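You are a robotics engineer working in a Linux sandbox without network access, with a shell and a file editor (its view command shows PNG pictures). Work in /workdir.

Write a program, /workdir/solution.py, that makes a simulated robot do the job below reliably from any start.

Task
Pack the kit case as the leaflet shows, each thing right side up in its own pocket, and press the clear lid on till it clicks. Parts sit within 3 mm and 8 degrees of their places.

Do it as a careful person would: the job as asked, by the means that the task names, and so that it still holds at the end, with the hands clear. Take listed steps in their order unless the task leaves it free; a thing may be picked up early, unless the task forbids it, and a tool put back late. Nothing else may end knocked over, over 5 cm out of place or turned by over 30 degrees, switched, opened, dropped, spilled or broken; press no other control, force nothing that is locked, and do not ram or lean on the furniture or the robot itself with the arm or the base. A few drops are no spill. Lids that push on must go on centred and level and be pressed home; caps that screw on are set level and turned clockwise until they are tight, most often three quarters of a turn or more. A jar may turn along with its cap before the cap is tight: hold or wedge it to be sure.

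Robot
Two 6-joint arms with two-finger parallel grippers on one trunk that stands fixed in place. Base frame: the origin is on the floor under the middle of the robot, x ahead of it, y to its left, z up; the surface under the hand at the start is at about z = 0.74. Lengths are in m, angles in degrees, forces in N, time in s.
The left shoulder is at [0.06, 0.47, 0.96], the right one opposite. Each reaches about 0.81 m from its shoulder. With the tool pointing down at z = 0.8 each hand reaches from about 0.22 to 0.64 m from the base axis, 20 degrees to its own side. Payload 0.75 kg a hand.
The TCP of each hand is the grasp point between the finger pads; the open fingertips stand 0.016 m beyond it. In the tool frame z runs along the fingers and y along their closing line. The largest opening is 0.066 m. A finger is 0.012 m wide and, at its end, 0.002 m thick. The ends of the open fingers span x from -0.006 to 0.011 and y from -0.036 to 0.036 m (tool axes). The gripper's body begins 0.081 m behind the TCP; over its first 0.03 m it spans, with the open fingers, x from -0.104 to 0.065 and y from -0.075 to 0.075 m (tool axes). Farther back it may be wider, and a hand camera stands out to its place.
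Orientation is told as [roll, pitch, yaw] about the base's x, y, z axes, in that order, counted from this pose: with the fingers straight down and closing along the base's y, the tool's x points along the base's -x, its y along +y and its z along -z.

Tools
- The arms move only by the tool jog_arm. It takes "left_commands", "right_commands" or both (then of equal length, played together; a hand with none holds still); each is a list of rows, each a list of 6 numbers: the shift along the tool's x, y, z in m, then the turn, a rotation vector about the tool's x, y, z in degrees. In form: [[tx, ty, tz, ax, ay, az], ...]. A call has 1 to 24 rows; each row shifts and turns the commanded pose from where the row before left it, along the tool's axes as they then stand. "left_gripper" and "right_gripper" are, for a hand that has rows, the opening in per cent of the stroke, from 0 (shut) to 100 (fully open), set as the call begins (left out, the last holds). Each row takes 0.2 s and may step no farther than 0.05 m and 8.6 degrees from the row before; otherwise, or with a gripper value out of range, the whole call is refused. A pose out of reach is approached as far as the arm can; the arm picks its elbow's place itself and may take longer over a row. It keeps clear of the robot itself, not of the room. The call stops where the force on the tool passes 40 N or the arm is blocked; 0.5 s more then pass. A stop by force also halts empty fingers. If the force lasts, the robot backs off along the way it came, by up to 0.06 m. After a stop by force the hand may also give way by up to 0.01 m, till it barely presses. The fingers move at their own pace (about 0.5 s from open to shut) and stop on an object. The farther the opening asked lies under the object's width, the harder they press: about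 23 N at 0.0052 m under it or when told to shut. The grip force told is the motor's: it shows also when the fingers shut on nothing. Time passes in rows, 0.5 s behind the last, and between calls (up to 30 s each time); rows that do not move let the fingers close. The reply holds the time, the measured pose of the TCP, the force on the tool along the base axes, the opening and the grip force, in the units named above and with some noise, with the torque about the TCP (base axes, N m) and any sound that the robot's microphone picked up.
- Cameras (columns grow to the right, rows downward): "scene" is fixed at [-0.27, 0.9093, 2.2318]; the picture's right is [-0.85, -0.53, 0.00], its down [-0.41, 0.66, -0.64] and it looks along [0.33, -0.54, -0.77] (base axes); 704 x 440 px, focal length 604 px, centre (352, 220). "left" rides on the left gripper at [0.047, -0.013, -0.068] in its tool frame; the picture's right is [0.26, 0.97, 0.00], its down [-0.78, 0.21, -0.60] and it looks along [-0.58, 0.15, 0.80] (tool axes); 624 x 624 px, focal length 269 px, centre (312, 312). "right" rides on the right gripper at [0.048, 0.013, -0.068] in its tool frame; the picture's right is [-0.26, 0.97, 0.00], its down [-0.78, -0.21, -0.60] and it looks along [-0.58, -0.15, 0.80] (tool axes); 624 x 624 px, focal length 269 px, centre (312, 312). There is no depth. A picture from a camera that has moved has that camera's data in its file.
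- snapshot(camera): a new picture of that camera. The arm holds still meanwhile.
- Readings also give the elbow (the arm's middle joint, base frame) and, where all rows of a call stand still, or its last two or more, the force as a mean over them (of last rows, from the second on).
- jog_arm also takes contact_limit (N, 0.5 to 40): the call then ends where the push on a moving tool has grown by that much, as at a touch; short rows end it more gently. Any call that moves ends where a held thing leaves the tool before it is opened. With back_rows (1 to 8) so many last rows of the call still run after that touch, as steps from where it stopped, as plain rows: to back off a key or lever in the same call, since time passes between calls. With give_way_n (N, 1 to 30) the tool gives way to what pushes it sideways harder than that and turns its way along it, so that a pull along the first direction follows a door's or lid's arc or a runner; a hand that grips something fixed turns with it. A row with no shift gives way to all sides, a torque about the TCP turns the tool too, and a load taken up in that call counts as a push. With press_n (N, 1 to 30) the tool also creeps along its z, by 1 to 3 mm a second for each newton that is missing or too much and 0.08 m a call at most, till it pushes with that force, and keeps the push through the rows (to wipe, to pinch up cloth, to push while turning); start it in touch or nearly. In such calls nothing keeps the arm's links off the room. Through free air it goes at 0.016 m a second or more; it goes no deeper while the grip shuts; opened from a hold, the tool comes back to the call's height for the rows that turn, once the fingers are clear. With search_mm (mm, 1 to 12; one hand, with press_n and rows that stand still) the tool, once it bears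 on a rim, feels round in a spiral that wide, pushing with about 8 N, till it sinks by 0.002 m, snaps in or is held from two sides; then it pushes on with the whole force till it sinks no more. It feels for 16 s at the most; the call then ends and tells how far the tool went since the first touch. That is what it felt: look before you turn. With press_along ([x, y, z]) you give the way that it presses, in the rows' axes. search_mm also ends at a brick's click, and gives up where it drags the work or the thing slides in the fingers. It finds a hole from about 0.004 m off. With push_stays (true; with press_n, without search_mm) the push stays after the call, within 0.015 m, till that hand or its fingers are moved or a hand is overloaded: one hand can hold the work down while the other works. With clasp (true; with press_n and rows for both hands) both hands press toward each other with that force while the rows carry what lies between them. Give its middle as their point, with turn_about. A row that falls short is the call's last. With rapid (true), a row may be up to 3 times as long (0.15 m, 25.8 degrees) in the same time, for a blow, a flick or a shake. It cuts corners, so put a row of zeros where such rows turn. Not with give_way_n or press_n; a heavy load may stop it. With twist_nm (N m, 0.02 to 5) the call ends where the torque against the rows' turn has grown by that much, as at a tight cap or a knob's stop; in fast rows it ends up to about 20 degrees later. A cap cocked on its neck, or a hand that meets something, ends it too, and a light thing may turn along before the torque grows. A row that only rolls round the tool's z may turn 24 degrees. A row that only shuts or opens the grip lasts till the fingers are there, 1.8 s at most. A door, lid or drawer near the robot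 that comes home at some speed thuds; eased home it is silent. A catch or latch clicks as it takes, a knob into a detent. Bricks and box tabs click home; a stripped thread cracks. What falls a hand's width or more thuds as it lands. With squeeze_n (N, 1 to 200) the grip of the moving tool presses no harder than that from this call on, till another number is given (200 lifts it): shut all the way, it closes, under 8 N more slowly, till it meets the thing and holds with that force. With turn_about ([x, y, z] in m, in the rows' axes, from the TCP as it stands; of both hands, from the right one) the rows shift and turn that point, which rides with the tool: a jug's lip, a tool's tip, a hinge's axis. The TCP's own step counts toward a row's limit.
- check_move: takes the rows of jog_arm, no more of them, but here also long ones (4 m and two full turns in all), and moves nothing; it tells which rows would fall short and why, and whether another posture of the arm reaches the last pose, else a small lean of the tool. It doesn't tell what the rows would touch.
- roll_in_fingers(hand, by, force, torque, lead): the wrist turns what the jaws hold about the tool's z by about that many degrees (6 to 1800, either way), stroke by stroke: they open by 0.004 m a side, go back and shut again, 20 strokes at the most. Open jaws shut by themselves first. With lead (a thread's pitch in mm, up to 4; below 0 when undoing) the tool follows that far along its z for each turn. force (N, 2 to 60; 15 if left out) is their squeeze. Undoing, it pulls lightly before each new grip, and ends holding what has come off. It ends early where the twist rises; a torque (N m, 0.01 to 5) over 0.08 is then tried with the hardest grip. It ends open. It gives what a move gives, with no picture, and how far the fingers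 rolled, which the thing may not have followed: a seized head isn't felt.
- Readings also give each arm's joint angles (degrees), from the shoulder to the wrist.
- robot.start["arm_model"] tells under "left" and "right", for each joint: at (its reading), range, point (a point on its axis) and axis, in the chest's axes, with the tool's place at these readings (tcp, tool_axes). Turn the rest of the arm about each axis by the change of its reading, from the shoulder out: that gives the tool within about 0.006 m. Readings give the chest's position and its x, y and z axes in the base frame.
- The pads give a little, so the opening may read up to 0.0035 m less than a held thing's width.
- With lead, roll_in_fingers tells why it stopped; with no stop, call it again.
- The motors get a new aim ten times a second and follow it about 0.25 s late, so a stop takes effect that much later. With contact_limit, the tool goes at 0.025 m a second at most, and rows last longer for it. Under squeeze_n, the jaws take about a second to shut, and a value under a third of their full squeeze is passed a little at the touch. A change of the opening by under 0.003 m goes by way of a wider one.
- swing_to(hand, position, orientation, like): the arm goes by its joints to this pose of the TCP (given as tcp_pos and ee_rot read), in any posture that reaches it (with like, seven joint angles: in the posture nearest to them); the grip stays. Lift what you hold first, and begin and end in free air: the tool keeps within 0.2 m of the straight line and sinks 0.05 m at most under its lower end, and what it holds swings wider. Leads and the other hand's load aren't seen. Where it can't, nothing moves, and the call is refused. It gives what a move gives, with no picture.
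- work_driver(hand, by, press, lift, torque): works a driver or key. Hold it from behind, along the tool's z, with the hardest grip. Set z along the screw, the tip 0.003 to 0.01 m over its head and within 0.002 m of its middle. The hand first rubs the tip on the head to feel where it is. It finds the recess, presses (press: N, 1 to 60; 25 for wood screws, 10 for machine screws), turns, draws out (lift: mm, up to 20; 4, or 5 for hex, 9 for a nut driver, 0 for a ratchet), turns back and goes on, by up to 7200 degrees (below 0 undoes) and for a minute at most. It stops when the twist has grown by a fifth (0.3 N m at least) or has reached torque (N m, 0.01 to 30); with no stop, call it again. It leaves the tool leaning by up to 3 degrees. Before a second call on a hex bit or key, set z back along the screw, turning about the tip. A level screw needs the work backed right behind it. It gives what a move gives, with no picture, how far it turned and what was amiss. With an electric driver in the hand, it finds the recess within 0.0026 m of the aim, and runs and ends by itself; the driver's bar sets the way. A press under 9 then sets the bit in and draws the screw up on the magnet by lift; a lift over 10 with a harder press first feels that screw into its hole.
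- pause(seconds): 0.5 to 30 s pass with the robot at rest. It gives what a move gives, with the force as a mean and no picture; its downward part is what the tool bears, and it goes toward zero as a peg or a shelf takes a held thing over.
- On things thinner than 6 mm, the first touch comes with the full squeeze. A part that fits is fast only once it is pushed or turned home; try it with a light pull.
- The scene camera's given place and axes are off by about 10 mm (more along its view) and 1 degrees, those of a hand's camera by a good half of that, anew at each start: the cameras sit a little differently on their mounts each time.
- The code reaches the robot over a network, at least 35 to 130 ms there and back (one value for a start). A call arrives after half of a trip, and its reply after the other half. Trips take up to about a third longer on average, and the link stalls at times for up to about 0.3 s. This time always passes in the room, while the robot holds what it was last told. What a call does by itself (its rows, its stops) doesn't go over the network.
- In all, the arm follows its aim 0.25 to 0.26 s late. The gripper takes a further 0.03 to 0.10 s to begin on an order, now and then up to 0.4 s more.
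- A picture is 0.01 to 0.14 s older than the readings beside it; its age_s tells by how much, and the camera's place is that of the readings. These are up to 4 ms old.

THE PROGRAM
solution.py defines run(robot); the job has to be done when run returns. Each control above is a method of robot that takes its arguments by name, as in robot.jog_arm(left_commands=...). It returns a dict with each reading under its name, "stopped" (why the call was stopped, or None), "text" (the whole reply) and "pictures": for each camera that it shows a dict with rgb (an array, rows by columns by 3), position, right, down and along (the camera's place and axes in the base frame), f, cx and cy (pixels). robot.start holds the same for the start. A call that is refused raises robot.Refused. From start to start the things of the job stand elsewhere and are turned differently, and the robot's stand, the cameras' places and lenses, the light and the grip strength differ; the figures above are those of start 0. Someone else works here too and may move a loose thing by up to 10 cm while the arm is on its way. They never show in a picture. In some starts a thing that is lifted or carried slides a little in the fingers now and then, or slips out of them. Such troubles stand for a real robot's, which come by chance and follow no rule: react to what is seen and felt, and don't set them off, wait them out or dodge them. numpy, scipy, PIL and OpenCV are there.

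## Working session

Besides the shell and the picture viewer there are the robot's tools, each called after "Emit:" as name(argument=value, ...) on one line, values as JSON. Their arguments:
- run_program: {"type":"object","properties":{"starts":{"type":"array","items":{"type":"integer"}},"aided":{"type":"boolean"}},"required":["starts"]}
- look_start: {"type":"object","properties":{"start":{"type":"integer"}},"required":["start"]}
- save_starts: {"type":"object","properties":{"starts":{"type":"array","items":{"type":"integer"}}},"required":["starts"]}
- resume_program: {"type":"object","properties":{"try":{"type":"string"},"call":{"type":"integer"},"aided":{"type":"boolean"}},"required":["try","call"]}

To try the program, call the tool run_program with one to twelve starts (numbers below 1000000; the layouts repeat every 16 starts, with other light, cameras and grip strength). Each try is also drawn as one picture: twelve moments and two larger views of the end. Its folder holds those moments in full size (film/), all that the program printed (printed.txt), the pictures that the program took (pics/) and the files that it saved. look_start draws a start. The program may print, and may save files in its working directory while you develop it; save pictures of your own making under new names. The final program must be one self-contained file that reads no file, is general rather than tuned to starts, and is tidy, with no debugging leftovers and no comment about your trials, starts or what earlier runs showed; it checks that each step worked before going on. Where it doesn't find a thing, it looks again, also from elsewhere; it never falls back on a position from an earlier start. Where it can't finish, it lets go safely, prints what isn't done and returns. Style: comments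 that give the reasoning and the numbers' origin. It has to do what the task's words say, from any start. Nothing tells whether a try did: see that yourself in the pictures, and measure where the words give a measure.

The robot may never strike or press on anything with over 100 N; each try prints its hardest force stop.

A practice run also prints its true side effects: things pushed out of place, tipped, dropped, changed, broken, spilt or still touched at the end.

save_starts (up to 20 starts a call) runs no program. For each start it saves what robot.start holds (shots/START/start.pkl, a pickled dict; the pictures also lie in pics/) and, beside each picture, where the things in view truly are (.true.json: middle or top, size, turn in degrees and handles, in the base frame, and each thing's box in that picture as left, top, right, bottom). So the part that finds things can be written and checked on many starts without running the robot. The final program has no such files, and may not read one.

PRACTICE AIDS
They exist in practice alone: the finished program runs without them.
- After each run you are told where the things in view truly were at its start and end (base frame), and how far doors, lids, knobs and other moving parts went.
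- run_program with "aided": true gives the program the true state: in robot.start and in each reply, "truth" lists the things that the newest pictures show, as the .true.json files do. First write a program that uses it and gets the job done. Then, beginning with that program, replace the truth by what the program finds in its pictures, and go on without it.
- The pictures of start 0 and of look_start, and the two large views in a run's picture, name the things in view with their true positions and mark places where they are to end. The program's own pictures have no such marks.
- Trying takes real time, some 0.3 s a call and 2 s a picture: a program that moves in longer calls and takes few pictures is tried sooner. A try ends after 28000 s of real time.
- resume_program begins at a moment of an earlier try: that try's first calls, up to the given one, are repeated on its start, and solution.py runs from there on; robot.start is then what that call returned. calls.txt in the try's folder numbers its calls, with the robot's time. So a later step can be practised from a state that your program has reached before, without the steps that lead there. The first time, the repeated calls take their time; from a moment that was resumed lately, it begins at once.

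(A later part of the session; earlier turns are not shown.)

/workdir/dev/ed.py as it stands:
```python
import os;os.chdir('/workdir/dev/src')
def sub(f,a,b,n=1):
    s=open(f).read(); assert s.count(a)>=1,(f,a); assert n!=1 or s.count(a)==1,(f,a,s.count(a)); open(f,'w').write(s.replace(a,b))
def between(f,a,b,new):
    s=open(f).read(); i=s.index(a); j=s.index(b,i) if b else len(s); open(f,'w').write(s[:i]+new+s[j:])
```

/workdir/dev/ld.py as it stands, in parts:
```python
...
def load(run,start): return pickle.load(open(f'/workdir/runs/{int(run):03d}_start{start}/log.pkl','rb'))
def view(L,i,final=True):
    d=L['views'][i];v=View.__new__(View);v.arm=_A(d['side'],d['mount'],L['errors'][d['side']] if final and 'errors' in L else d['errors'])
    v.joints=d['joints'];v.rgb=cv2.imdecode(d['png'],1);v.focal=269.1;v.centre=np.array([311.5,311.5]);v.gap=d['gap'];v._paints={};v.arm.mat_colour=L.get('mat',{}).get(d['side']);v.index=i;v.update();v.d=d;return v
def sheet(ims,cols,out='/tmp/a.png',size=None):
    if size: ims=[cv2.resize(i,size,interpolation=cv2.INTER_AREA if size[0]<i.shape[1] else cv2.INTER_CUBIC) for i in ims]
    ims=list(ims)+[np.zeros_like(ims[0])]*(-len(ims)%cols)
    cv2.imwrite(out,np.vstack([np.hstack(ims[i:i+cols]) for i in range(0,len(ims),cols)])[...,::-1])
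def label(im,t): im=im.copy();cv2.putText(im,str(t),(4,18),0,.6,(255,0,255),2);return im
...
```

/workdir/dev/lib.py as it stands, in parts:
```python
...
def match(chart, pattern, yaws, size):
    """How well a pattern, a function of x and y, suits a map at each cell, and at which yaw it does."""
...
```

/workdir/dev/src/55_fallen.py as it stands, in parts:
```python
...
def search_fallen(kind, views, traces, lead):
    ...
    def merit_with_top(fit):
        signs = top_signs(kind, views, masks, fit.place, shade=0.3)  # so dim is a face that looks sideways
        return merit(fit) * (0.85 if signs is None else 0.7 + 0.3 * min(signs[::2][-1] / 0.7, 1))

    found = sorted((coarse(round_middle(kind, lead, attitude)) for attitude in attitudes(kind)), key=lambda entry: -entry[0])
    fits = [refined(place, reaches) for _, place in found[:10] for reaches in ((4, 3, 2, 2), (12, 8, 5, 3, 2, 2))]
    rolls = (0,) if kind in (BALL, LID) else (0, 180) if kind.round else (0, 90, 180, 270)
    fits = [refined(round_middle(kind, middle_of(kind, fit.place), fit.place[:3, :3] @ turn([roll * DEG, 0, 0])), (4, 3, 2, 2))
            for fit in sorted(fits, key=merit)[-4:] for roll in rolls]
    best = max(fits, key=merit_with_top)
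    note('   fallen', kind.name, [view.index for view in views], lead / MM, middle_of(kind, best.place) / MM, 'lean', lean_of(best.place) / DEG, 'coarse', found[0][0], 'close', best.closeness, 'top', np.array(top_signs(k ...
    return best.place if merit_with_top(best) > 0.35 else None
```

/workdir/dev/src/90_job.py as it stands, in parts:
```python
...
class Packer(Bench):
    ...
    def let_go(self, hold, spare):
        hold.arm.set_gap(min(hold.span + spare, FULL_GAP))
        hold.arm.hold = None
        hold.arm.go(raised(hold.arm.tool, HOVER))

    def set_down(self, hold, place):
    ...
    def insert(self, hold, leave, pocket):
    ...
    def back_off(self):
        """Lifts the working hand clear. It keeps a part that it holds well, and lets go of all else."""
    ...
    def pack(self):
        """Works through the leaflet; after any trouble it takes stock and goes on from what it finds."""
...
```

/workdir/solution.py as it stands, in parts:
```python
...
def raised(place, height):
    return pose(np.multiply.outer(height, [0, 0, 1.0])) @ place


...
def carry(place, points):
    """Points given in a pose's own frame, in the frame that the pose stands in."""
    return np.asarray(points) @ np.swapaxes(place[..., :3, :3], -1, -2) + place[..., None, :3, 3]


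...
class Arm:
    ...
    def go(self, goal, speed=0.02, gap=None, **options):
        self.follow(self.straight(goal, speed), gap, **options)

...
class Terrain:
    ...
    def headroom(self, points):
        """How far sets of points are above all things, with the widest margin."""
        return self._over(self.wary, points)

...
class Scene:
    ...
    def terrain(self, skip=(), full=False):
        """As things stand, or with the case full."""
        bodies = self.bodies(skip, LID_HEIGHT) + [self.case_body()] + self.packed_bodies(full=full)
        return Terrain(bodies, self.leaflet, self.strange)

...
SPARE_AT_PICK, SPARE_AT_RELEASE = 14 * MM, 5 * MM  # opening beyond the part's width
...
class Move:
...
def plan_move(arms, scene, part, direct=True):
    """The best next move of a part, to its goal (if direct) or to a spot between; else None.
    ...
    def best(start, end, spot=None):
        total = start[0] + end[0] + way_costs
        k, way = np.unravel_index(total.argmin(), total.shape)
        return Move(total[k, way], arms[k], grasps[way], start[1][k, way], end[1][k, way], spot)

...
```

```bash
cd /workdir/dev; cat > /tmp/p.py <<'E'
import sys;sys.path.insert(0,'/workdir/dev')
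from ed import *
sub('55_fallen.py','''    return best.place if merit_with_top(best) > 0.35 else None''','''    return best.place if merit_with_top(best) > 0.45 else None  # a part scores 0.6 or more, clutter 0.35 at most''')
s=open('90_job.py').read()
s+='''
    def put_aside(self):
        """Sets what is still held down on a free spot; failing that, lowers it where it is till it touches."""
        self.back_off()
        hold = self.hold
        if hold is None:
            return
        move = plan_move(list(self.arms.values()), self.scene, hold, direct=False)
        if move is not None:
            self.set_down(hold, move.spot @ move.leave)
            return
        drop = self.scene.terrain().headroom(carry(hold.arm.tool, hold.extent))
        hold.arm.go(raised(hold.arm.tool, -max(drop, 0)), 0.008, free=False)
        self.let_go(hold, SPARE_AT_PICK)


def run(robot):
    packer = Packer(robot)
    steps = [packer.rest]
    try:
        packer.pack()
    except Trouble as trouble:
        unpacked = [pocket.kind.name for pocket in packer.scene.case.pockets if not pocket.filled]
        print(f"Stopped because {trouble}. Not done: {', '.join(unpacked + ['the lid'])}.")
        steps.insert(0, packer.put_aside)
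    for step in steps:
        try:
            step()
        except Trouble as trouble:
            print(f"While clearing the hands, {trouble}.")
    if packer.scene.closed:
        print("All parts are seen in their pockets, and the lid has clicked.")
'''
open('90_job.py','w').write(s)
E
python /tmp/p.py; cat > final.sh <<'E'
cd /workdir; cat dev/src/*.py | grep -v '# dev$' > solution.py; python -m py_compile solution.py; wc -l solution.py
E
cat > cfg.py <<'E'
SEED, CHANCE = 1, {'any': 0.3, 'lid': 0.7, 'ball': 0.15}
E
sh mk.sh dev/rec.py dev/cfg.py dev/e13.py dev/e8.py
```

```text
(no output)
```

Emit:
run_program(starts=[49,54,61,50,55,58], aided=true)

```text
start 49: the program ran to its end; ended at 862 s after 412 calls; force stops 5, the hardest at 48 N; side effects: none; picture: runs/027_start49/film.png
truly, at the start (base frame, m): kit case middle [0.418, 0.03, 0.751], turned -90.0 degrees; red switch box middle [0.336, -0.303, 0.751], turned -178.0 degrees; brown switch box middle [0.368, -0.163, 0.751], turned -28.0 degrees; blue switch box middle [0.273, -0.003, 0.751], turned 125.0 degrees; white controller pack middle [0.318, -0.236, 0.751], turned -102.0 degrees; white controller pack middle [0.311, -0.399, 0.751], turned -1.0 degrees; purple ball middle [0.57, 0.363, 0.757], turned 133.0 degrees; black ball seat middle [0.354, 0.264, 0.751], turned 111.0 degrees; cable tin middle [0.565, -0.076, 0.752], turned -94.0 degrees; tenting leg middle [0.475, 0.362, 0.757], turned 48.0 degrees; tenting leg middle [0.456, 0.276, 0.757], turned 128.0 degrees; tenting leg middle [0.43, 0.209, 0.757], turned -146.0 degrees; tenting leg middle [0.324, 0.193, 0.757], turned -164.0 degrees; brass knob middle [0.256, 0.125, 0.751], turned 36.0 degrees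; brass knob middle [0.241, 0.255, 0.751], turned 124.0 degrees; screw vial middle [0.536, 0.199, 0.76], turned 50.0 degrees
truly, at the end (base frame, m): kit case middle [0.418, 0.03, 0.751], turned -90.0 degrees; red switch box middle [0.485, -0.478, 0.75], turned 135.0 degrees; brown switch box middle [0.368, -0.163, 0.751], turned -28.0 degrees; blue switch box middle [0.273, -0.003, 0.751], turned 125.0 degrees; white controller pack middle [0.318, -0.236, 0.751], turned -102.0 degrees; white controller pack middle [0.311, -0.399, 0.751], turned -1.0 degrees; purple ball middle [0.57, 0.363, 0.757], turned 133.0 degrees; black ball seat middle [0.354, 0.264, 0.751], turned 111.0 degrees; cable tin middle [0.565, -0.076, 0.752], turned -94.0 degrees; tenting leg middle [0.475, 0.362, 0.757], turned 48.0 degrees; tenting leg middle [0.456, 0.276, 0.757], turned 128.0 degrees; tenting leg middle [0.43, 0.209, 0.757], turned -146.0 degrees; tenting leg middle [0.324, 0.193, 0.757], turned -164.0 degrees; brass knob middle [0.256, 0.125, 0.751], turned 36.0 degrees; brass knob middle [0.241, 0.255, 0.751], turned 124.0 degrees; screw vial middle [0.536, 0.199, 0.76], turned 50.0 degrees
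exception no red switch box is in sight

start 54: the program ran to its end; ended at 778 s after 462 calls; force stops 0; side effects: kc red is still touched; picture: runs/027_start54/film.png
truly, at the start (base frame, m): kit case middle [0.463, -0.073, 0.751], turned -83.0 degrees; red switch box middle [0.351, -0.406, 0.751], turned 130.0 degrees; brown switch box middle [0.395, -0.564, 0.751], turned -109.0 degrees; blue switch box middle [0.292, -0.201, 0.751], turned 114.0 degrees; white controller pack middle [0.461, -0.347, 0.751], turned -173.0 degrees; white controller pack middle [0.425, -0.277, 0.751], turned 171.0 degrees; purple ball middle [0.388, 0.242, 0.757], turned 152.0 degrees; black ball seat middle [0.474, 0.134, 0.751], turned 68.0 degrees; cable tin middle [0.376, 0.171, 0.752], turned 97.0 degrees; tenting leg middle [0.601, 0.078, 0.757], turned -103.0 degrees; tenting leg middle [0.301, 0.04, 0.757], turned 34.0 degrees; tenting leg middle [0.334, -0.091, 0.757], turned 173.0 degrees; tenting leg middle [0.321, 0.266, 0.757], turned -124.0 degrees; brass knob middle [0.404, 0.109, 0.751], turned -94.0 degrees; brass knob middle [0.608, 0.028, 0.751], turned 42.0 degrees; screw vial middle [0.588, 0.269, 0.76], turned 54.0 degrees
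truly, at the end (base frame, m): kit case middle [0.465, -0.072, 0.751], turned -84.0 degrees; red switch box middle [0.634, -0.086, 0.774], turned 32.0 degrees; brown switch box middle [0.395, -0.564, 0.751], turned -109.0 degrees; blue switch box middle [0.292, -0.201, 0.751], turned 114.0 degrees; white controller pack middle [0.461, -0.347, 0.751], turned -173.0 degrees; purple ball middle [0.388, 0.242, 0.757], turned 152.0 degrees; black ball seat middle [0.474, 0.134, 0.751], turned 68.0 degrees; cable tin middle [0.376, 0.171, 0.752], turned 97.0 degrees; tenting leg middle [0.601, 0.078, 0.757], turned -103.0 degrees; tenting leg middle [0.301, 0.04, 0.757], turned 34.0 degrees; tenting leg middle [0.334, -0.091, 0.757], turned 173.0 degrees; tenting leg middle [0.321, 0.266, 0.757], turned -124.0 degrees; brass knob middle [0.404, 0.109, 0.751], turned -94.0 degrees; brass knob middle [0.608, 0.028, 0.751], turned 42.0 degrees; screw vial middle [0.588, 0.269, 0.76], turned 54.0 degrees; lube pot middle [0.292, -0.009, 0.754], turned -92.0 degrees
exception the spot for the red switch box is not free

start 61: the program ran to its end; ended at 6461 s after 3112 calls; force stops 3, the hardest at 54 N; side effects: kc case is still touched; picture: runs/027_start61/film.png
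truly, at the start (base frame, m): kit case middle [0.468, -0.12, 0.751], turned -90.0 degrees; red switch box middle [0.388, -0.305, 0.751], turned 88.0 degrees; brown switch box middle [0.309, -0.56, 0.751], turned -112.0 degrees; blue switch box middle [0.618, -0.189, 0.751], turned -65.0 degrees; white controller pack middle [0.367, -0.457, 0.751], turned 96.0 degrees; white controller pack middle [0.384, -0.525, 0.751], turned 110.0 degrees; purple ball middle [0.71, 0.279, 0.757], turned 137.0 degrees; black ball seat middle [0.454, 0.239, 0.751], turned -178.0 degrees; cable tin middle [0.332, 0.13, 0.752], turned 67.0 degrees; tenting leg middle [0.383, 0.046, 0.757], turned 49.0 degrees; tenting leg middle [0.624, 0.113, 0.757], turned 148.0 degrees; tenting leg middle [0.32, 0.247, 0.757], turned -128.0 degrees; tenting leg middle [0.602, 0.056, 0.757], turned 162.0 degrees; brass knob middle [0.522, 0.077, 0.751], turned -15.0 degrees; brass knob middle [0.627, -0.021, 0.751], turned 114.0 degrees; screw vial middle [0.292, 0.033, 0.76], turned 67.0 degrees
truly, at the end (base frame, m): kit case middle [0.329, -0.143, 0.751], turned -74.0 degrees; red switch box middle [0.363, -0.045, 0.762], turned 106.0 degrees; brown switch box middle [0.386, -0.127, 0.762], turned -74.0 degrees; blue switch box middle [0.409, -0.207, 0.763], turned 105.0 degrees; white controller pack middle [0.346, -0.203, 0.762], turned 106.0 degrees; white controller pack middle [0.356, -0.243, 0.762], turned 106.0 degrees; black ball seat middle [0.601, -0.305, 0.751], turned 135.0 degrees; cable tin middle [0.331, -0.149, 0.762], turned 30.0 degrees; tenting leg middle [0.257, -0.109, 0.766], turned 95.0 degrees; tenting leg middle [0.241, -0.055, 0.765], turned -125.0 degrees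; tenting leg middle [0.263, -0.136, 0.766], turned 140.0 degrees; brass knob middle [0.282, -0.197, 0.761], turned -7.0 degrees; brass knob middle [0.273, -0.167, 0.76], turned -118.0 degrees; screw vial middle [0.291, -0.228, 0.77], turned 105.0 degrees; lube pot middle [0.301, -0.261, 0.764], turned -136.0 degrees; clear lid middle [0.412, -0.326, 0.792], turned -125.0 degrees
exception the right arm stopped in row 3 (right hand): the force on the tool passed its limit at 40 N (the readings are from after the stop); the commanded pose is now the measured one

start 50: the program ran to its end; ended at 565 s after 311 calls; force stops 0; side effects: none; picture: runs/027_start50/film.png
truly, at the start (base frame, m): kit case middle [0.488, -0.063, 0.751], turned -173.0 degrees; red switch box middle [0.445, -0.419, 0.751], turned -95.0 degrees; brown switch box middle [0.387, -0.508, 0.751], turned 109.0 degrees; blue switch box middle [0.456, -0.225, 0.751], turned -84.0 degrees; white controller pack middle [0.436, -0.341, 0.751], turned 59.0 degrees; white controller pack middle [0.359, -0.283, 0.751], turned -32.0 degrees; purple ball middle [0.617, 0.292, 0.757], turned -141.0 degrees; black ball seat middle [0.687, 0.348, 0.751], turned 38.0 degrees; cable tin middle [0.473, 0.373, 0.752], turned 159.0 degrees; tenting leg middle [0.422, 0.086, 0.757], turned 9.0 degrees; tenting leg middle [0.398, 0.172, 0.757], turned 144.0 degrees; tenting leg middle [0.573, 0.115, 0.757], turned -107.0 degrees; tenting leg middle [0.324, 0.346, 0.757], turned 23.0 degrees; brass knob middle [0.473, 0.26, 0.751], turned -163.0 degrees; brass knob middle [0.544, 0.285, 0.751], turned 27.0 degrees; screw vial middle [0.555, 0.22, 0.76], turned -91.0 degrees
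truly, at the end (base frame, m): kit case middle [0.488, -0.063, 0.751], turned -173.0 degrees; red switch box middle [0.578, -0.156, 0.751], turned -169.0 degrees; brown switch box middle [0.387, -0.508, 0.751], turned 109.0 degrees; blue switch box middle [0.456, -0.225, 0.751], turned -84.0 degrees; white controller pack middle [0.436, -0.341, 0.751], turned 59.0 degrees; white controller pack middle [0.359, -0.283, 0.751], turned -32.0 degrees; purple ball middle [0.617, 0.292, 0.757], turned -141.0 degrees; black ball seat middle [0.687, 0.348, 0.751], turned 38.0 degrees; cable tin middle [0.473, 0.373, 0.752], turned 159.0 degrees; tenting leg middle [0.422, 0.086, 0.757], turned 9.0 degrees; tenting leg middle [0.398, 0.172, 0.757], turned 144.0 degrees; tenting leg middle [0.573, 0.115, 0.757], turned -107.0 degrees; tenting leg middle [0.324, 0.346, 0.757], turned 23.0 degrees; brass knob middle [0.473, 0.26, 0.751], turned -163.0 degrees; brass knob middle [0.544, 0.285, 0.751], turned 27.0 degrees; screw vial middle [0.555, 0.22, 0.76], turned -91.0 degrees
exception no red switch box is in reach

start 55: the program ran to its end; ended at 1390 s after 825 calls; force stops 0; side effects: kc knob1 is still touched; picture: runs/027_start55/film.png
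truly, at the start (base frame, m): kit case middle [0.403, -0.07, 0.751], turned 4.0 degrees; red switch box middle [0.423, -0.275, 0.751], turned 108.0 degrees; brown switch box middle [0.563, -0.229, 0.751], turned -165.0 degrees; blue switch box middle [0.305, -0.213, 0.751], turned 177.0 degrees; white controller pack middle [0.304, -0.28, 0.751], turned -126.0 degrees; white controller pack middle [0.273, -0.507, 0.751], turned -162.0 degrees; purple ball middle [0.595, 0.192, 0.757], turned 48.0 degrees; black ball seat middle [0.547, 0.307, 0.751], turned -49.0 degrees; cable tin middle [0.522, 0.086, 0.752], turned -80.0 degrees; tenting leg middle [0.231, -0.094, 0.757], turned -71.0 degrees; tenting leg middle [0.319, 0.251, 0.757], turned 53.0 degrees; tenting leg middle [0.296, 0.164, 0.757], turned 70.0 degrees; tenting leg middle [0.249, 0.062, 0.757], turned 135.0 degrees; brass knob middle [0.372, 0.319, 0.751], turned 27.0 degrees; brass knob middle [0.478, 0.286, 0.751], turned 169.0 degrees; screw vial middle [0.422, 0.196, 0.76], turned -41.0 degrees
truly, at the end (base frame, m): kit case middle [0.402, -0.071, 0.751], turned 4.0 degrees; red switch box middle [0.313, -0.017, 0.761], turned 3.0 degrees; brown switch box middle [0.398, -0.012, 0.761], turned -176.0 degrees; blue switch box middle [0.482, -0.006, 0.761], turned 4.0 degrees; white controller pack middle [0.506, -0.064, 0.761], turned -176.0 degrees; white controller pack middle [0.464, -0.068, 0.761], turned 3.0 degrees; purple ball middle [0.301, -0.077, 0.767], turned 72.0 degrees; black ball seat middle [0.349, -0.074, 0.761], turned -75.0 degrees; cable tin middle [0.408, -0.07, 0.762], turned -96.0 degrees; tenting leg middle [0.231, -0.094, 0.757], turned -71.0 degrees; tenting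 leg middle [0.319, 0.251, 0.757], turned 53.0 degrees; tenting leg middle [0.296, 0.164, 0.757], turned 70.0 degrees; tenting leg middle [0.249, 0.062, 0.757], turned 135.0 degrees; brass knob middle [0.445, -0.128, 0.761], turned 20.0 degrees; screw vial middle [0.477, -0.126, 0.77], turned -49.0 degrees; lube pot middle [0.51, -0.124, 0.764], turned 104.0 degrees
exception no knob is in sight

start 58: the program ran to its end; ended at 2441 s after 1473 calls; force stops 0; side effects: none; picture: runs/027_start58/film.png
truly, at the start (base frame, m): kit case middle [0.406, -0.127, 0.751], turned -92.0 degrees; red switch box middle [0.262, -0.181, 0.751], turned -97.0 degrees; brown switch box middle [0.348, -0.564, 0.751], turned -83.0 degrees; blue switch box middle [0.378, -0.383, 0.751], turned 145.0 degrees; white controller pack middle [0.263, -0.348, 0.751], turned -109.0 degrees; white controller pack middle [0.31, -0.452, 0.751], turned -115.0 degrees; purple ball middle [0.37, 0.202, 0.757], turned 137.0 degrees; black ball seat middle [0.479, 0.086, 0.751], turned 26.0 degrees; cable tin middle [0.583, -0.107, 0.752], turned 170.0 degrees; tenting leg middle [0.413, 0.301, 0.757], turned -110.0 degrees; tenting leg middle [0.365, 0.294, 0.757], turned 101.0 degrees; tenting leg middle [0.551, 0.225, 0.757], turned -82.0 degrees; tenting leg middle [0.313, 0.323, 0.757], turned -5.0 degrees; brass knob middle [0.559, 0.183, 0.751], turned 57.0 degrees; brass knob middle [0.316, 0.112, 0.751], turned 160.0 degrees; screw vial middle [0.274, 0.072, 0.76], turned 96.0 degrees
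truly, at the end (base frame, m): kit case middle [0.404, -0.124, 0.751], turned -92.0 degrees; red switch box middle [0.467, -0.041, 0.761], turned -92.0 degrees; brown switch box middle [0.463, -0.127, 0.761], turned 88.0 degrees; blue switch box middle [0.461, -0.212, 0.761], turned -92.0 degrees; white controller pack middle [0.4, -0.229, 0.761], turned -92.0 degrees; white controller pack middle [0.402, -0.186, 0.761], turned -92.0 degrees; purple ball middle [0.408, -0.024, 0.767], turned 107.0 degrees; black ball seat middle [0.406, -0.072, 0.761], turned -91.0 degrees; cable tin middle [0.403, -0.131, 0.762], turned 179.0 degrees; tenting leg middle [0.347, -0.014, 0.767], turned -141.0 degrees; tenting leg middle [0.346, -0.07, 0.767], turned 79.0 degrees; tenting leg middle [0.346, -0.042, 0.767], turned -113.0 degrees; tenting leg middle [0.345, -0.098, 0.767], turned 85.0 degrees; brass knob middle [0.343, -0.161, 0.761], turned 68.0 degrees; brass knob middle [0.345, -0.129, 0.761], turned 140.0 degrees; screw vial middle [0.342, -0.194, 0.77], turned 145.0 degrees
```

```bash
cd /workdir; for s in 49 54 50; do echo "== $s"; cut -c1-210 runs/027_start$s/notes.txt | grep -v -E "find_case|calibration" | head -48; done
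```

```text
== 49
   stock []
found 17 True True
red switch box right tilt 15 lean 0 cost 6.48 relay [331.8 -305.4] t 141.60
   sight 38 101 0.97 [-0.0 0.6 0.1] [-0.0 -0.0 -0.2]
   sight 39 195 0.95 [-0.1 -0.1 0.1] [-0.0 -0.0 0.0]
   off [-1.2 0.0 -0.5] held 40 60 0.98 [0.1 -0.2 0.2] [-0.2 -0.3 0.1] gap 18.70
   move 6.28 [270.0 -90.0] J [55.4 39.6 91.2 13.7 57.3 45.7]
DROP red switch box [330.3 -244.3 808.2] 24.79
TROUBLE dropped on purpose
   stock [('red switch box', 1)]
   fallen red switch box [57, 58, 59, 60] [314.0 -204.0 758.0] [329.8 -204.1 749.8] lean 90.30 coarse 0.63 close 0.80 top [0.8 0.4 1.0] merit 0.80 other 0.56
   righting 14.00 1.49 2.26 24.59 to lean 90.00 tilt -10.00 span 23.00
red switch box right tilt -10 lean 90 cost 28.35 relay [329.1 -215.5] t 269.50
   sight 61 102 0.98 [0.1 0.6 0.3] [0.5 -0.0 -0.0]
   sight 62 192 0.96 [-0.1 -0.3 0.0] [-0.7 0.1 -0.2]
   off [0.1 -0.8 -0.7] held 63 72 0.79 [0.3 0.4 -0.1] [-0.5 -0.2 -0.5] gap 21.70
   righting 14.00 0.00 2.28 24.59 to lean 90.00 tilt -9.40 span 23.00
   move 26.87 [471.9 -488.1] J [0.2 32.8 104.7 -12.4 35.1 52.6]
   down [-0.5 -0.2 0.2] [-0.1 0.1 -0.1]
   righting 14.00 2.24 0.77 12.03 to lean 90.00 tilt 40.00 span 23.00
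red switch box right tilt -50 lean 90 cost 15.04 relay [471.3 -488.4] t 304.90
   sight 65 107 1.00 [-0.4 -0.1 0.1] [0.0 -0.0 -0.1]
   STOP stopped in row 4 (right hand): the force on the tool passed its limit at 40 N (the readings are from after the stop); the commanded pose is now the measured one , 1.0]]
stops so far: 1, the hardest at 40 N
stopped in row 4 (right hand): the force on the tool passed its limit at 40 N (the readings are from after the stop); the commanded pose is now the measured one 
STOP stopped in row 4 (right hand): the force on the tool passed its limit at 40 N (the readings are from after the stop); the commanded pose is now the measured one time: 319.9
left_tcp_pos: [0.2998, 0.5227, 1.0201]
left_ee_rot: [2.3, -0.4, 2.0]
left_force: [-1.1, -0.2, -0.5]
left_torque: [-0.03, 0.01, 0.01]
left_finger_gap: 0.066
left_grasp_force: 0.1
left_joint angles: [-10.6, -21.4, 0.0, 119.3, -2.2, 81.4, -8.2]
left_elbow: [0.0072, 0.4602, 1.2608]
right_tcp
TROUBLE the right arm stopped in row 4 (right hand): the force on the tool passed its limit at 40 N (the readings are from after the stop); the commanded pose is now the measured one
   stock [('red switch box', 1)]
   fallen red switch box [82, 83, 84, 85] [492.0 -494.0 758.0] [479.4 -480.4 750.3] lean 89.29 coarse 0.64 close 0.84 top [0.5 0.3 1.0] merit 0.84 other 0.59
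   righting 14.00 0.60 2.39 11.97 to lean 90.00 tilt -50.00 span 23.00
red switch box right tilt 40 lean 89 cost 14.96 relay [471.3 -488.5] t 408.40
   STOP stopped in row 24 (right hand): the force on the tool passed its limit at 40 N (the readings are from after the stop); the commanded pose is now the measured one , 1.0]]
stops so far: 2, the hardest at 40 N
stopped in row 24 (right hand): the force on the tool passed its limit at 40 N (the readings are from after the stop); the commanded pose is now the measured one 
STOP stopped in row 24 (right hand): the force on the tool passed its limit at 40 N (the readings are from after the stop); the commanded pose is now the measured one time: 424.5
left_tcp_pos: [0.3011, 0.5229, 1.0212]
left_ee_rot: [2.5, -0.2, 2.3]
left_force: [-0.1, -1.1, 0.2]
left_torque: [0.04, 0.13, 0.01]
== 54
   stock []
found 17 True True
red switch box right tilt -40 lean 0 cost 9.51  [354.3 -406.2] t 134.80
   sight 38 109 1.00 [0.7 -0.2 -0.1] [0.0 0.0 -0.0]
   sight 39 208 0.99 [-0.2 0.1 0.3] [-0.0 0.0 -0.0]
   off [0.2 0.1 -1.0] held 40 57 0.97 [-0.1 -0.2 0.4] [-0.1 0.2 -0.3] gap 18.80
   move 5.70 False J [36.7 67.4 41.0 39.7 58.4 -83.1]
   hand 41 57 0.43 [-0.1 -0.0 0.0 -0.0] | 0.88 [-0.7 -0.0 -1.4 2.9] gap 18.80
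   SLID
   case 41 156 0.76 [0.4 -0.3 0.5] [-0.1 -0.1 0.1]
   hand 42 57 0.72 [-0.1 0.1 0.0 0.0] | 0.95 [-2.8 0.9 1.0 1.0] gap 18.80
   SLID
   case 42 246 0.67 [-0.1 0.3 0.9] [-0.1 -0.3 0.1]
   line [6.0 -3.6 -1.4] 5.04
   line [0.3 0.6 -0.2] 10.10
   sink [0.5 -0.3 1.7] [-1.3, -0.8, -1.0] inside 4.50
   bear 0 [0.8 0.7 0.6] [-0.7, -1.7, 6.9]
   bear 1 [1.3 0.3 0.4] [-20.8, -16.6, 9.1]
   bear 2 [2.2 0.2 -0.3] [-7.7, -5.8, 6.3]
   bear 3 [1.5 0.7 -2.8] [-15.2, -11.7, 11.9]
   hand 43 58 0.58 [-0.2 0.4 -0.3 -0.4] | 0.87 [-1.1 0.5 2.1 -3.4] gap 18.80
   SLID
   case 43 119 0.78 [0.0 -0.1 0.7] [0.1 0.0 -0.2]
   line [1.2 -2.3 -0.3] 6.87
   line [0.5 0.8 -0.1] 7.67
   line [-1.3 -0.0 0.3] 9.06
   sink [1.4 -0.3 3.7] [-0.1, 0.0, 2.4] inside 4.50
   bear 0 [1.4 -0.3 3.6] [-23.3, -16.4, 9.0]
   bear 1 [1.5 -0.1 3.7] [-23.4, -16.5, 9.3]
   bear 2 [0.6 1.3 -1.6] [16.8, 11.2, 4.9]
   bear 3 [0.3 1.1 -3.3] [7.1, 2.0, 11.3]
   hand 44 57 0.56 [-0.2 0.5 -0.3 -0.2] | 0.83 [-0.9 0.5 2.3 -3.8] gap 18.80
   SLID
   case 44 105 0.78 [0.0 0.3 0.6] [0.0 0.0 -0.0]
   line [3.6 -2.4 -0.6] 9.84
   line [-0.6 0.7 0.3] 16.51
   line [0.4 -0.7 -0.3] 14.03
   sink [3.3 -1.5 5.2] [4.4, 3.3, 4.1] inside 4.50
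   bear 0 [3.4 -1.4 5.3] [-6.9, -8.3, 9.1]
   bear 1 [3.7 -1.4 5.1] [-3.2, -2.7, 9.0]
   bear 2 [4.4 -1.5 4.5] [16.7, 12.3, 7.4]
   bear 3 [4.6 -1.1 4.0] [23.9, 16.9, 10.1]
   hand 45 56 0.15 [-0.1 -0.1 -0.2 -0.3] | 0.82 [-3.0 0.3 -1.2 2.6] gap 18.80
   SLID
   case 45 97 0.77 [0.1 -0.2 0.7] [0.0 0.1 0.0]
   line [-0.4 -1.4 -0.3] 3.93
   line [-0.4 0.7 0.1] 3.55
   line [0.6 -0.3 0.0] 6.71
== 50
   stock []
found 17 True True
red switch box right tilt -15 lean 0 cost 2.92  [439.1 -420.5] t 142.70
   sight 38 118 0.97 [-0.3 -0.1 -0.6] [-0.0 -0.0 -0.0]
   sight 39 197 0.86 [0.6 0.1 0.0] [-0.0 0.0 0.0]
   off [-0.3 -0.8 -0.6] held 40 72 0.90 [-0.1 -0.4 0.3] [-0.4 0.0 -0.2] gap 18.80
   move 1.34 False J [38.2 61.4 44.7 -11.4 58.4 28.9]
DROP red switch box [578.2 -151.1 825.6] 36.85
TROUBLE dropped on purpose
   pocket red switch box False 0.00 0.00 0.55 0.56 [0.3 1.8 -9.2]
   stock []
TROUBLE no red switch box is in reach
   pocket red switch box False 0.00 0.00 0.23 0.65 [0.4 1.2 -9.2]
   stock []
TROUBLE no red switch box is in reach
   pocket red switch box False 0.00 0.00 0.33 0.75 [0.3 0.3 -9.1]
   stock []
TROUBLE no red switch box is in reach
   pocket red switch box False 0.00 0.00 0.35 0.39 [1.8 -3.7 3.6]
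   stock []
TROUBLE no red switch box is in reach
   pocket red switch box False 0.00 0.00 0.41 0.64 [-0.0 -0.0 -9.3]
   stock []
TROUBLE no red switch box is in reach
   pocket red switch box False 0.00 0.00 0.35 0.65 [-0.4 1.8 -9.1]
   stock []
TROUBLE no red switch box is in reach
Traceback (most recent call last):
  File "solution.py", line 2267, in run
    p.pack(); p.rest(); note('DONE', p.arms['left'].reply['time'], p.arms['right'].reply['time'])
    ~~~~~~^^
  File "solution.py", line 2153, in pack
    self.advance()
    ~~~~~~~~~~~~^^
  File "solution.py", line 2114, in advance
    move, part = self.choose()
                 ~~~~~~~~~~~^^
  File "solution.py", line 2108, in choose
    raise Trouble(f"no {kind.name} is in {'reach' if parts else 'sight'}")
<run_path>.Trouble: no red switch box is in reach
```

```bash
cd /workdir; grep -E "tilt|TROUBLE|fallen|ATTEMPT|move|spot|down" runs/027_start54/notes.txt | cut -c1-170 | head -30; cd dev; cat > t45.py <<'E'
from ld import *
L=load(27,49);ims=[label(view(L,i).rgb,i) for i in (65,82,84)]
L=load(27,54);ims+=[label(view(L,i).rgb,i) for i in (41,42,43)]
sheet(ims,3,size=(480,480))
E
python t45.py
```

```text
red switch box right tilt -40 lean 0 cost 9.51  [354.3 -406.2] t 134.80
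   move 5.70 False J [36.7 67.4 41.0 39.7 58.4 -83.1]
TROUBLE the red switch box does not go in
   move 11.55 [630.0 -60.0] J [37.6 61.9 55.6 -12.6 22.3 10.5]
   spot 64 50 0.36
   down [8.9 7.9 5.7] [0.6 -2.2 -0.0]
red switch box right tilt -40 lean 0 cost 8.66  [638.8 -51.9] t 326.60
   move 5.72 False J [36.8 67.6 40.2 38.8 58.6 -82.5]
TROUBLE the red switch box does not go in
   move 11.76 [630.0 -90.0] J [34.9 61.7 53.5 -5.8 31.1 2.0]
   spot 91 30 0.00
TROUBLE the spot for the red switch box is not free
   move 11.66 [630.0 -90.0] J [34.9 60.5 56.6 -6.5 27.4 2.6]
   spot 108 48 0.27
   down [7.1 5.4 6.3] [0.1 -2.2 0.1]
TROUBLE something is under the red switch box
   move 11.69 [630.0 -90.0] J [34.9 60.5 56.5 -6.4 27.5 2.4]
   spot 125 47 0.32
   down [7.7 3.9 6.4] [0.1 -2.7 0.1]
TROUBLE something is under the red switch box
   move 11.71 [630.0 -90.0] J [34.9 60.5 56.6 -6.4 27.4 2.3]
   spot 142 44 0.09
TROUBLE the spot for the red switch box is not free
   move 11.68 [630.0 -90.0] J [34.9 60.6 56.5 -6.2 27.5 2.1]
   spot 159 31 0.00
TROUBLE the spot for the red switch box is not free
    self.set_down(hold, move.spot @ move.leave)
  File "solution.py", line 1950, in set_down
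    raise Trouble(f"the spot for the {kind.name} is not free")
<run_path>.Trouble: the spot for the red switch box is not free
```

View /tmp/a.png

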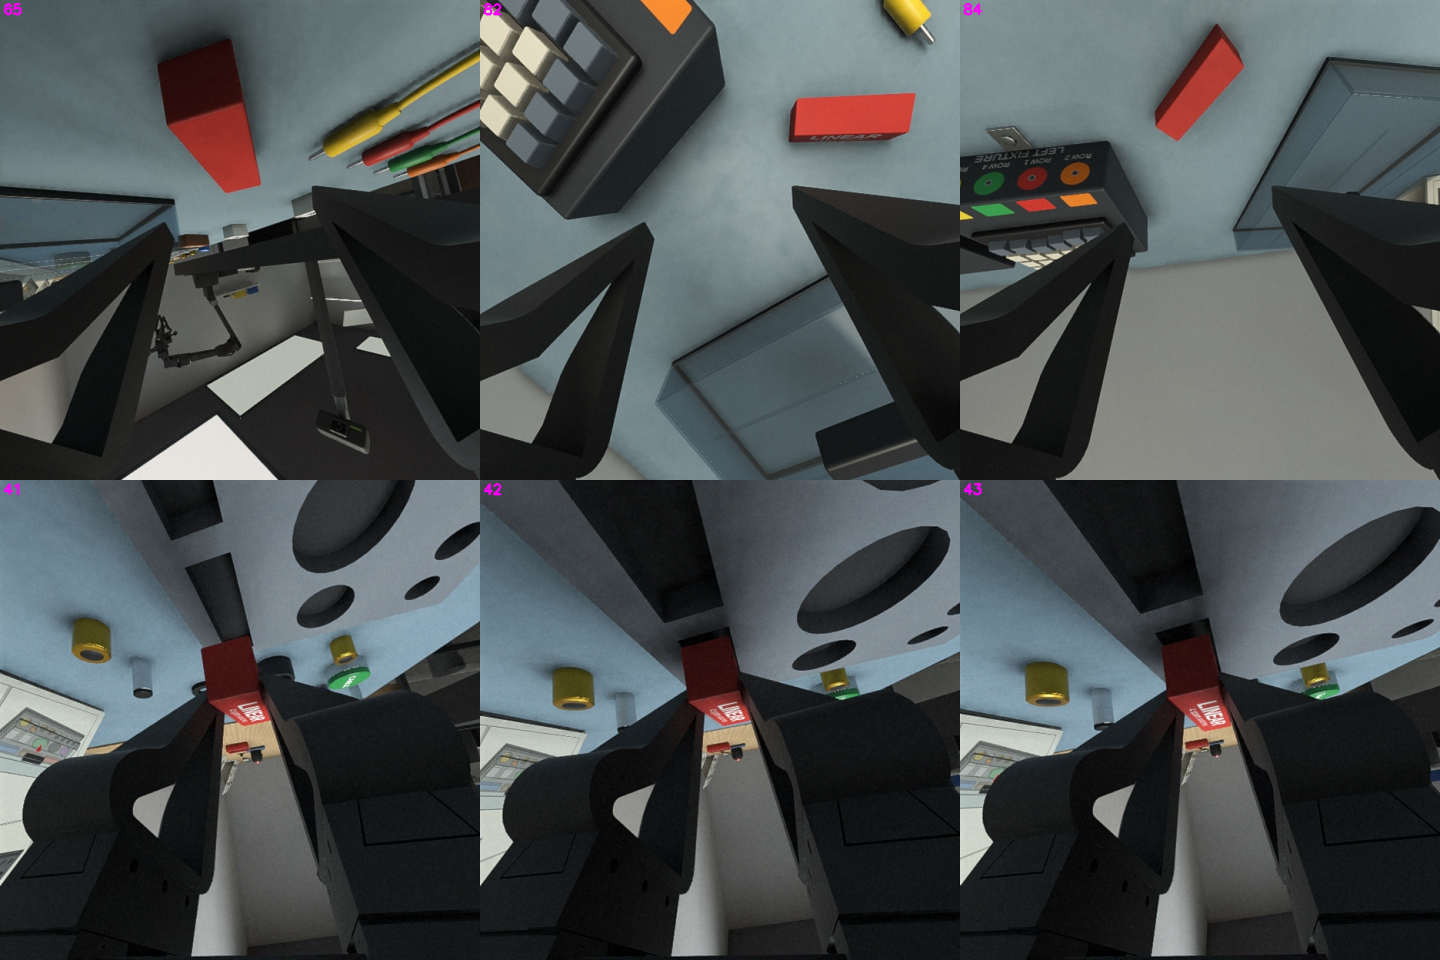

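View /workdir/runs/027_start49/film.png

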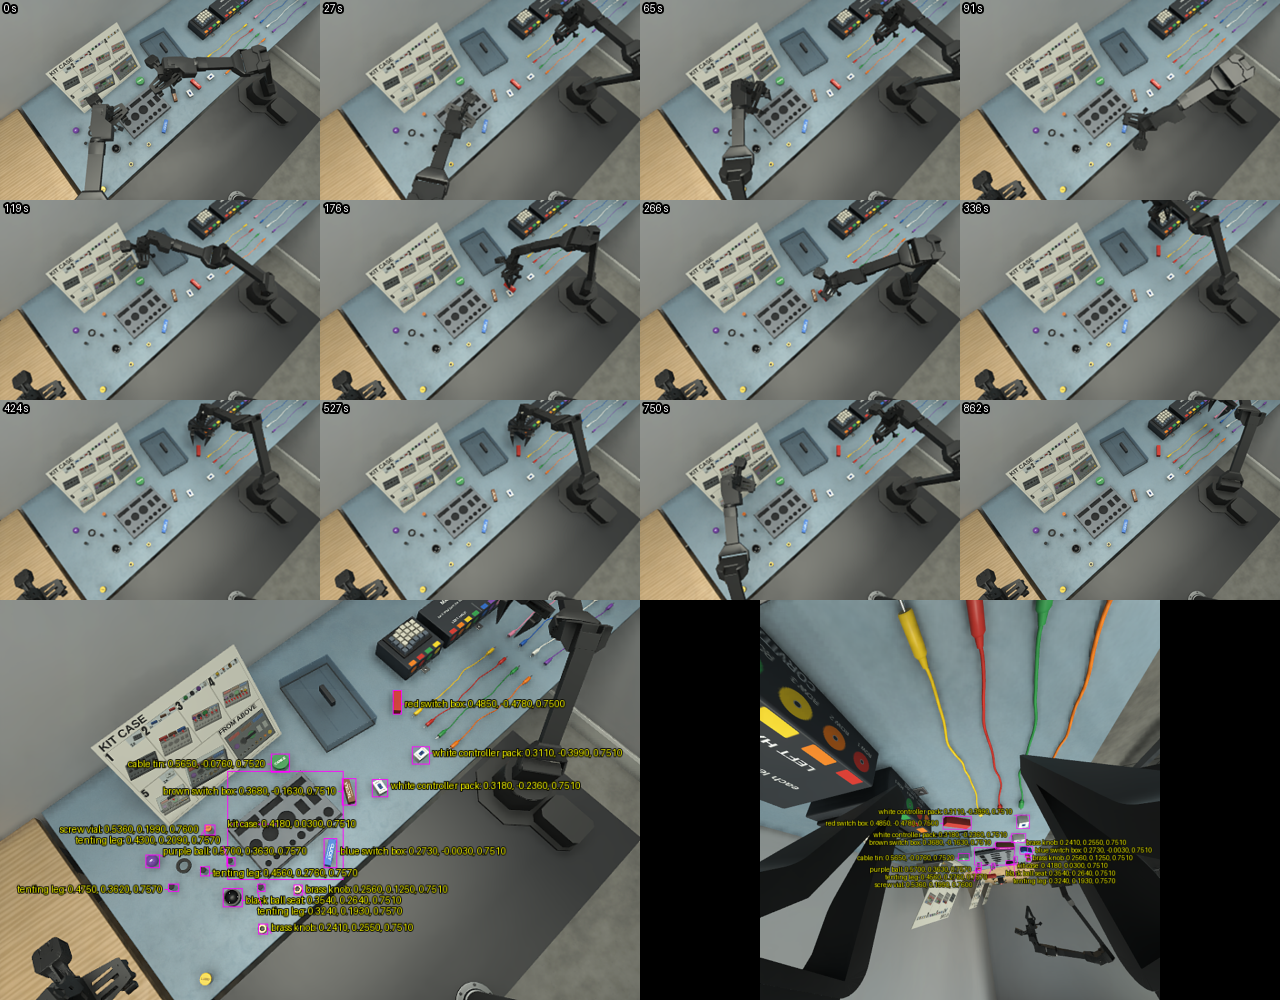

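```bash
cd /workdir/dev; cat > ins.py <<'E'
import sys,glob,re
from collections import defaultdict
R=[]
for run in sys.argv[2:]:
  for f in sorted(glob.glob(f'/workdir/runs/{int(run):03d}_start*/notes.txt')):
    s=re.findall(r'start(\d+)',f)[0];cur=None
    for l in open(f):
        m=re.match(r'^(\w[\w ]+?) (left|right) tilt (-?\d+)',l)
        if m: cur=dict(run=run,s=s,kind=m[1],side=m[2],tilt=-int(m[3]),slid=0,n=0)
        elif cur and 'SLID' in l: cur['slid']+=1
        elif cur and l.startswith('   sink'): cur['n']+=1
        elif cur and l.startswith('   move'): cur['J']=l.split('J')[1].strip()
        elif cur and 'ATTEMPT' in l: cur['stage']=int(l.split()[-2])
        elif cur and (l.startswith('   check') or 'does not go in' in l):
            cur['ok']='check' in l;R.append(cur);cur=None
lim=int(sys.argv[1])
B=defaultdict(list)
for r in R:
    B[(('box' if 'box' in r['kind'] else 'pack' if 'pack' in r['kind'] else 'round'),r['tilt']//10*10)].append(r)
    if abs(r['tilt'])>=lim or r['n']>1: print(r['run'],r['s'],'L%d'%(int(r['s'])%16),r['kind'],r['side'],r['tilt'],'tries',r['n'],'stage',r.get('stage'),'slid',r['slid'],'' if r['ok'] else 'FAIL',r.get('J'))
for k in sorted(B): print(k,len(B[k]),'retries',sum(r['n']>1 for r in B[k]),'late',sum(r.get('stage',9)>1 for r in B[k]))
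E
python ins.py 35 21 22 26 27
```

```text
21 48 L0 blue switch box right 10 tries 6 stage None slid 2 FAIL [40.6 53.8 59.7 -9.9 74.7 -47.4]
21 62 L14 ball left -40 tries 1 stage 0 slid 0  [-31.9 49.3 78.5 -49.4 49.8 100.9]
22 50 L2 ball seat right -15 tries 2 stage 2 slid 0  [43.3 61.2 44.9 -7.4 57.4 12.8]
22 50 L2 ball right -25 tries 2 stage 0 slid 1  [40.1 62.4 44.7 -4.7 45.4 -1.2]
22 50 L2 tenting leg left -35 tries 1 stage 1 slid 0  [-41.6 64.2 43.7 0.1 36.7 0.2]
22 50 L2 tenting leg left 20 tries 3 stage 2 slid 0  [-51.7 63.4 40.9 16.5 59.7 133.4]
22 52 L4 blue switch box right -35 tries 1 stage 0 slid 0  [51.9 65.8 40.9 -33.9 60.2 73.6]
22 54 L6 red switch box right -40 tries 1 stage 2 slid 0  [36.9 66.5 42.5 39.3 57.1 -82.4]
22 54 L6 cable tin left -30 tries 2 stage 3 slid 0  [-53.9 63.4 44.6 1.4 42.1 0.5]
22 55 L7 ball left -15 tries 2 stage 0 slid 1  [-68.9 58.7 49.2 12.7 67.0 -59.8]
22 56 L8 brown switch box right 25 tries 2 stage 1 slid 0  [35.5 67.7 34.9 20.6 67.4 111.3]
22 56 L8 blue switch box right -15 tries 2 stage 1 slid 2  [31.8 58.5 50.6 11.8 66.9 -70.2]
22 56 L8 cable tin left -35 tries 1 stage 0 slid 0  [-52.2 55.5 62.5 5.8 26.8 -10.4]
22 56 L8 tenting leg left -35 tries 1 stage 0 slid 0  [-38.5 40.9 90.7 -50.0 39.6 94.9]
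22 56 L8 blue switch box right -10 tries 2 stage 2 slid 2  [33.4 62.2 42.4 5.9 74.1 -63.0]
22 58 L10 tenting leg left -15 tries 2 stage 2 slid 1  [-62.9 62.9 39.6 -4.7 60.3 19.6]
22 60 L12 ball seat left -15 tries 2 stage 0 slid 0  [-55.4 63.7 39.6 -3.6 62.7 4.6]
22 63 L15 tenting leg right 5 tries 2 stage 0 slid 2  [55.2 49.4 65.9 0.4 70.6 -22.2]
26 54 L6 red switch box right 40 tries 1 stage 1 slid 0  [36.7 66.6 42.2 39.6 57.7 -83.3]
27 54 L6 red switch box right 40 tries 6 stage None slid 6 FAIL [36.7 67.4 41.0 39.7 58.4 -83.1]
27 54 L6 red switch box right 40 tries 6 stage None slid 6 FAIL [36.8 67.6 40.2 38.8 58.6 -82.5]
27 55 L7 blue switch box right -20 tries 2 stage 0 slid 1  [52.1 63.2 42.4 -17.6 65.0 -126.4]
27 58 L10 knob left 35 tries 1 stage 1 slid 0  [-65.9 62.7 47.0 -5.4 32.8 8.8]
27 58 L10 tenting leg left -20 tries 6 stage 0 slid 0 FAIL [-60.9 58.3 50.0 -11.8 52.2 -144.3]
27 61 L13 tenting leg left 5 tries 2 stage 2 slid 1  [-54.2 57.0 50.4 -2.2 65.5 -4.9]
('box', -40) 2 retries 0 late 1
('box', -30) 5 retries 0 late 0
('box', -20) 6 retries 2 late 0
('box', -10) 15 retries 1 late 2
('box', 0) 17 retries 0 late 0
('box', 10) 5 retries 1 late 2
('box', 20) 10 retries 1 late 2
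('box', 40) 3 retries 2 late 2
('pack', -20) 1 retries 0 late 0
('pack', -10) 6 retries 0 late 0
('pack', 0) 23 retries 0 late 1
('pack', 10) 3 retries 0 late 0
('pack', 20) 2 retries 0 late 0
('pack', 30) 1 retries 0 late 0
('round', -40) 4 retries 0 late 0
('round', -30) 22 retries 2 late 4
('round', -20) 34 retries 5 late 3
('round', -10) 44 retries 0 late 1
('round', 0) 45 retries 2 late 1
('round', 10) 13 retries 0 late 2
('round', 20) 11 retries 1 late 1
('round', 30) 4 retries 0 late 0
```

```bash
cd /workdir/dev; grep -l "choose\|plan_move" t*.py; ls -d ../runs/*_start{11,27,43,59} 2>/dev/null; for f in $(grep -l "choose" t*.py | head -2); do echo "# $f"; cat $f; done
```

```text
t18.py
t33.py
t44.py
t46.py
../runs/012_start43
# t33.py
from ld import *
from ld import _A
# offline dry run of survey + planner on recorded calibrations
lib.note=lambda *a:None
from t15 import matcol
import os
def scene_of(s,run=12):
    f=f'/tmp/scene{s}.pkl'
    L=load(run,s);V=[view(L,i) for i in range(len(L['views'])) if i<40];col=matcol(L,V)
    for v in V:v.arm.mat_colour=col[v.arm.side]
    arms=[[v.arm for v in V if v.arm.side==side][0] for side in SIDES]
    sc=Scene();sc.case.place=L['case']
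    if os.path.exists(f): 
        d=pickle.load(open(f,'rb'));lid,sc.leaflet,sc.bare,sc.strange=d[:4];sc.loose=[Part(KN[n],P) for n,P in d[4]];sc.lid=Part(LID,lid)
    else:
        sc.take_stock([v for v in V if v.d['tag']=='survey' or v.index%3==0])
        T=true_parts(s,L);print(s,len(sc.loose),'worst',max(min(np.linalg.norm(p.place[:2,3]-Q[:2,3]) for p in sc.loose if p.kind is k) for k,Q in T)*1e3)
        pickle.dump((sc.lid.place,sc.leaflet,sc.bare,sc.strange,[(p.kind.name,p.place) for p in sc.loose]),open(f,'wb'))
    return sc,arms
if __name__=='__main__':
  for s in map(int,sys.argv[1:]):
    sc,arms=scene_of(s);t=time.time();out=''
    P=Packer.__new__(Packer);P.scene=sc;P.arms={a.side:a for a in arms}
    for _ in range(40):
        try: m,p=P.choose()
        except Trouble as e: out+=' '+str(e);break
        kind=p.kind;sc.forget(p)
        h=Hold(m.arm,kind,inverse(m.grasp));m2=plan_move(arms,sc,h,kind is sc.next_kind)
        out+=' %s:%s%d/%.0f%s%s'%(kind.name[:3],m.arm.side[0],round(np.arcsin(m.grasp[0,2])/DEG),m.cost,'>' if m2.spot is not None else '','!'*((m.spot is None)!=(m2.spot is None)))
        if m2.spot is not None: p.place=m2.spot;sc.note(p)
        elif kind is LID: break
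        else: sc.next_pocket(kind).filled=True
    print(s,out,'t%.0f'%(time.time()-t))
# t46.py
from ld import *
loud()
for s,kind,near in ((49,RED,[57,58,59,60]),(61,BROWN,[86,87,88,89])):
    L=load(26,s);idx=[r for r in runs_of(L,'survey') if r[-1]<near[0]][-1]
    sc,arms,V=rebuild(L,idx);P=pickle.load(open(f'/tmp/f{s}.pkl','rb'))[1]
    part=Part(kind,P);sc.note(part);t=time.time()
    p=Packer.__new__(Packer);p.scene=sc;p.arms=dict(zip(SIDES,arms))
    m,q=p.choose();print(q.kind.name,m.cost,m.spare,time.time()-t,m.spot[:3,3],carry(m.grasp,[PAD]))
```

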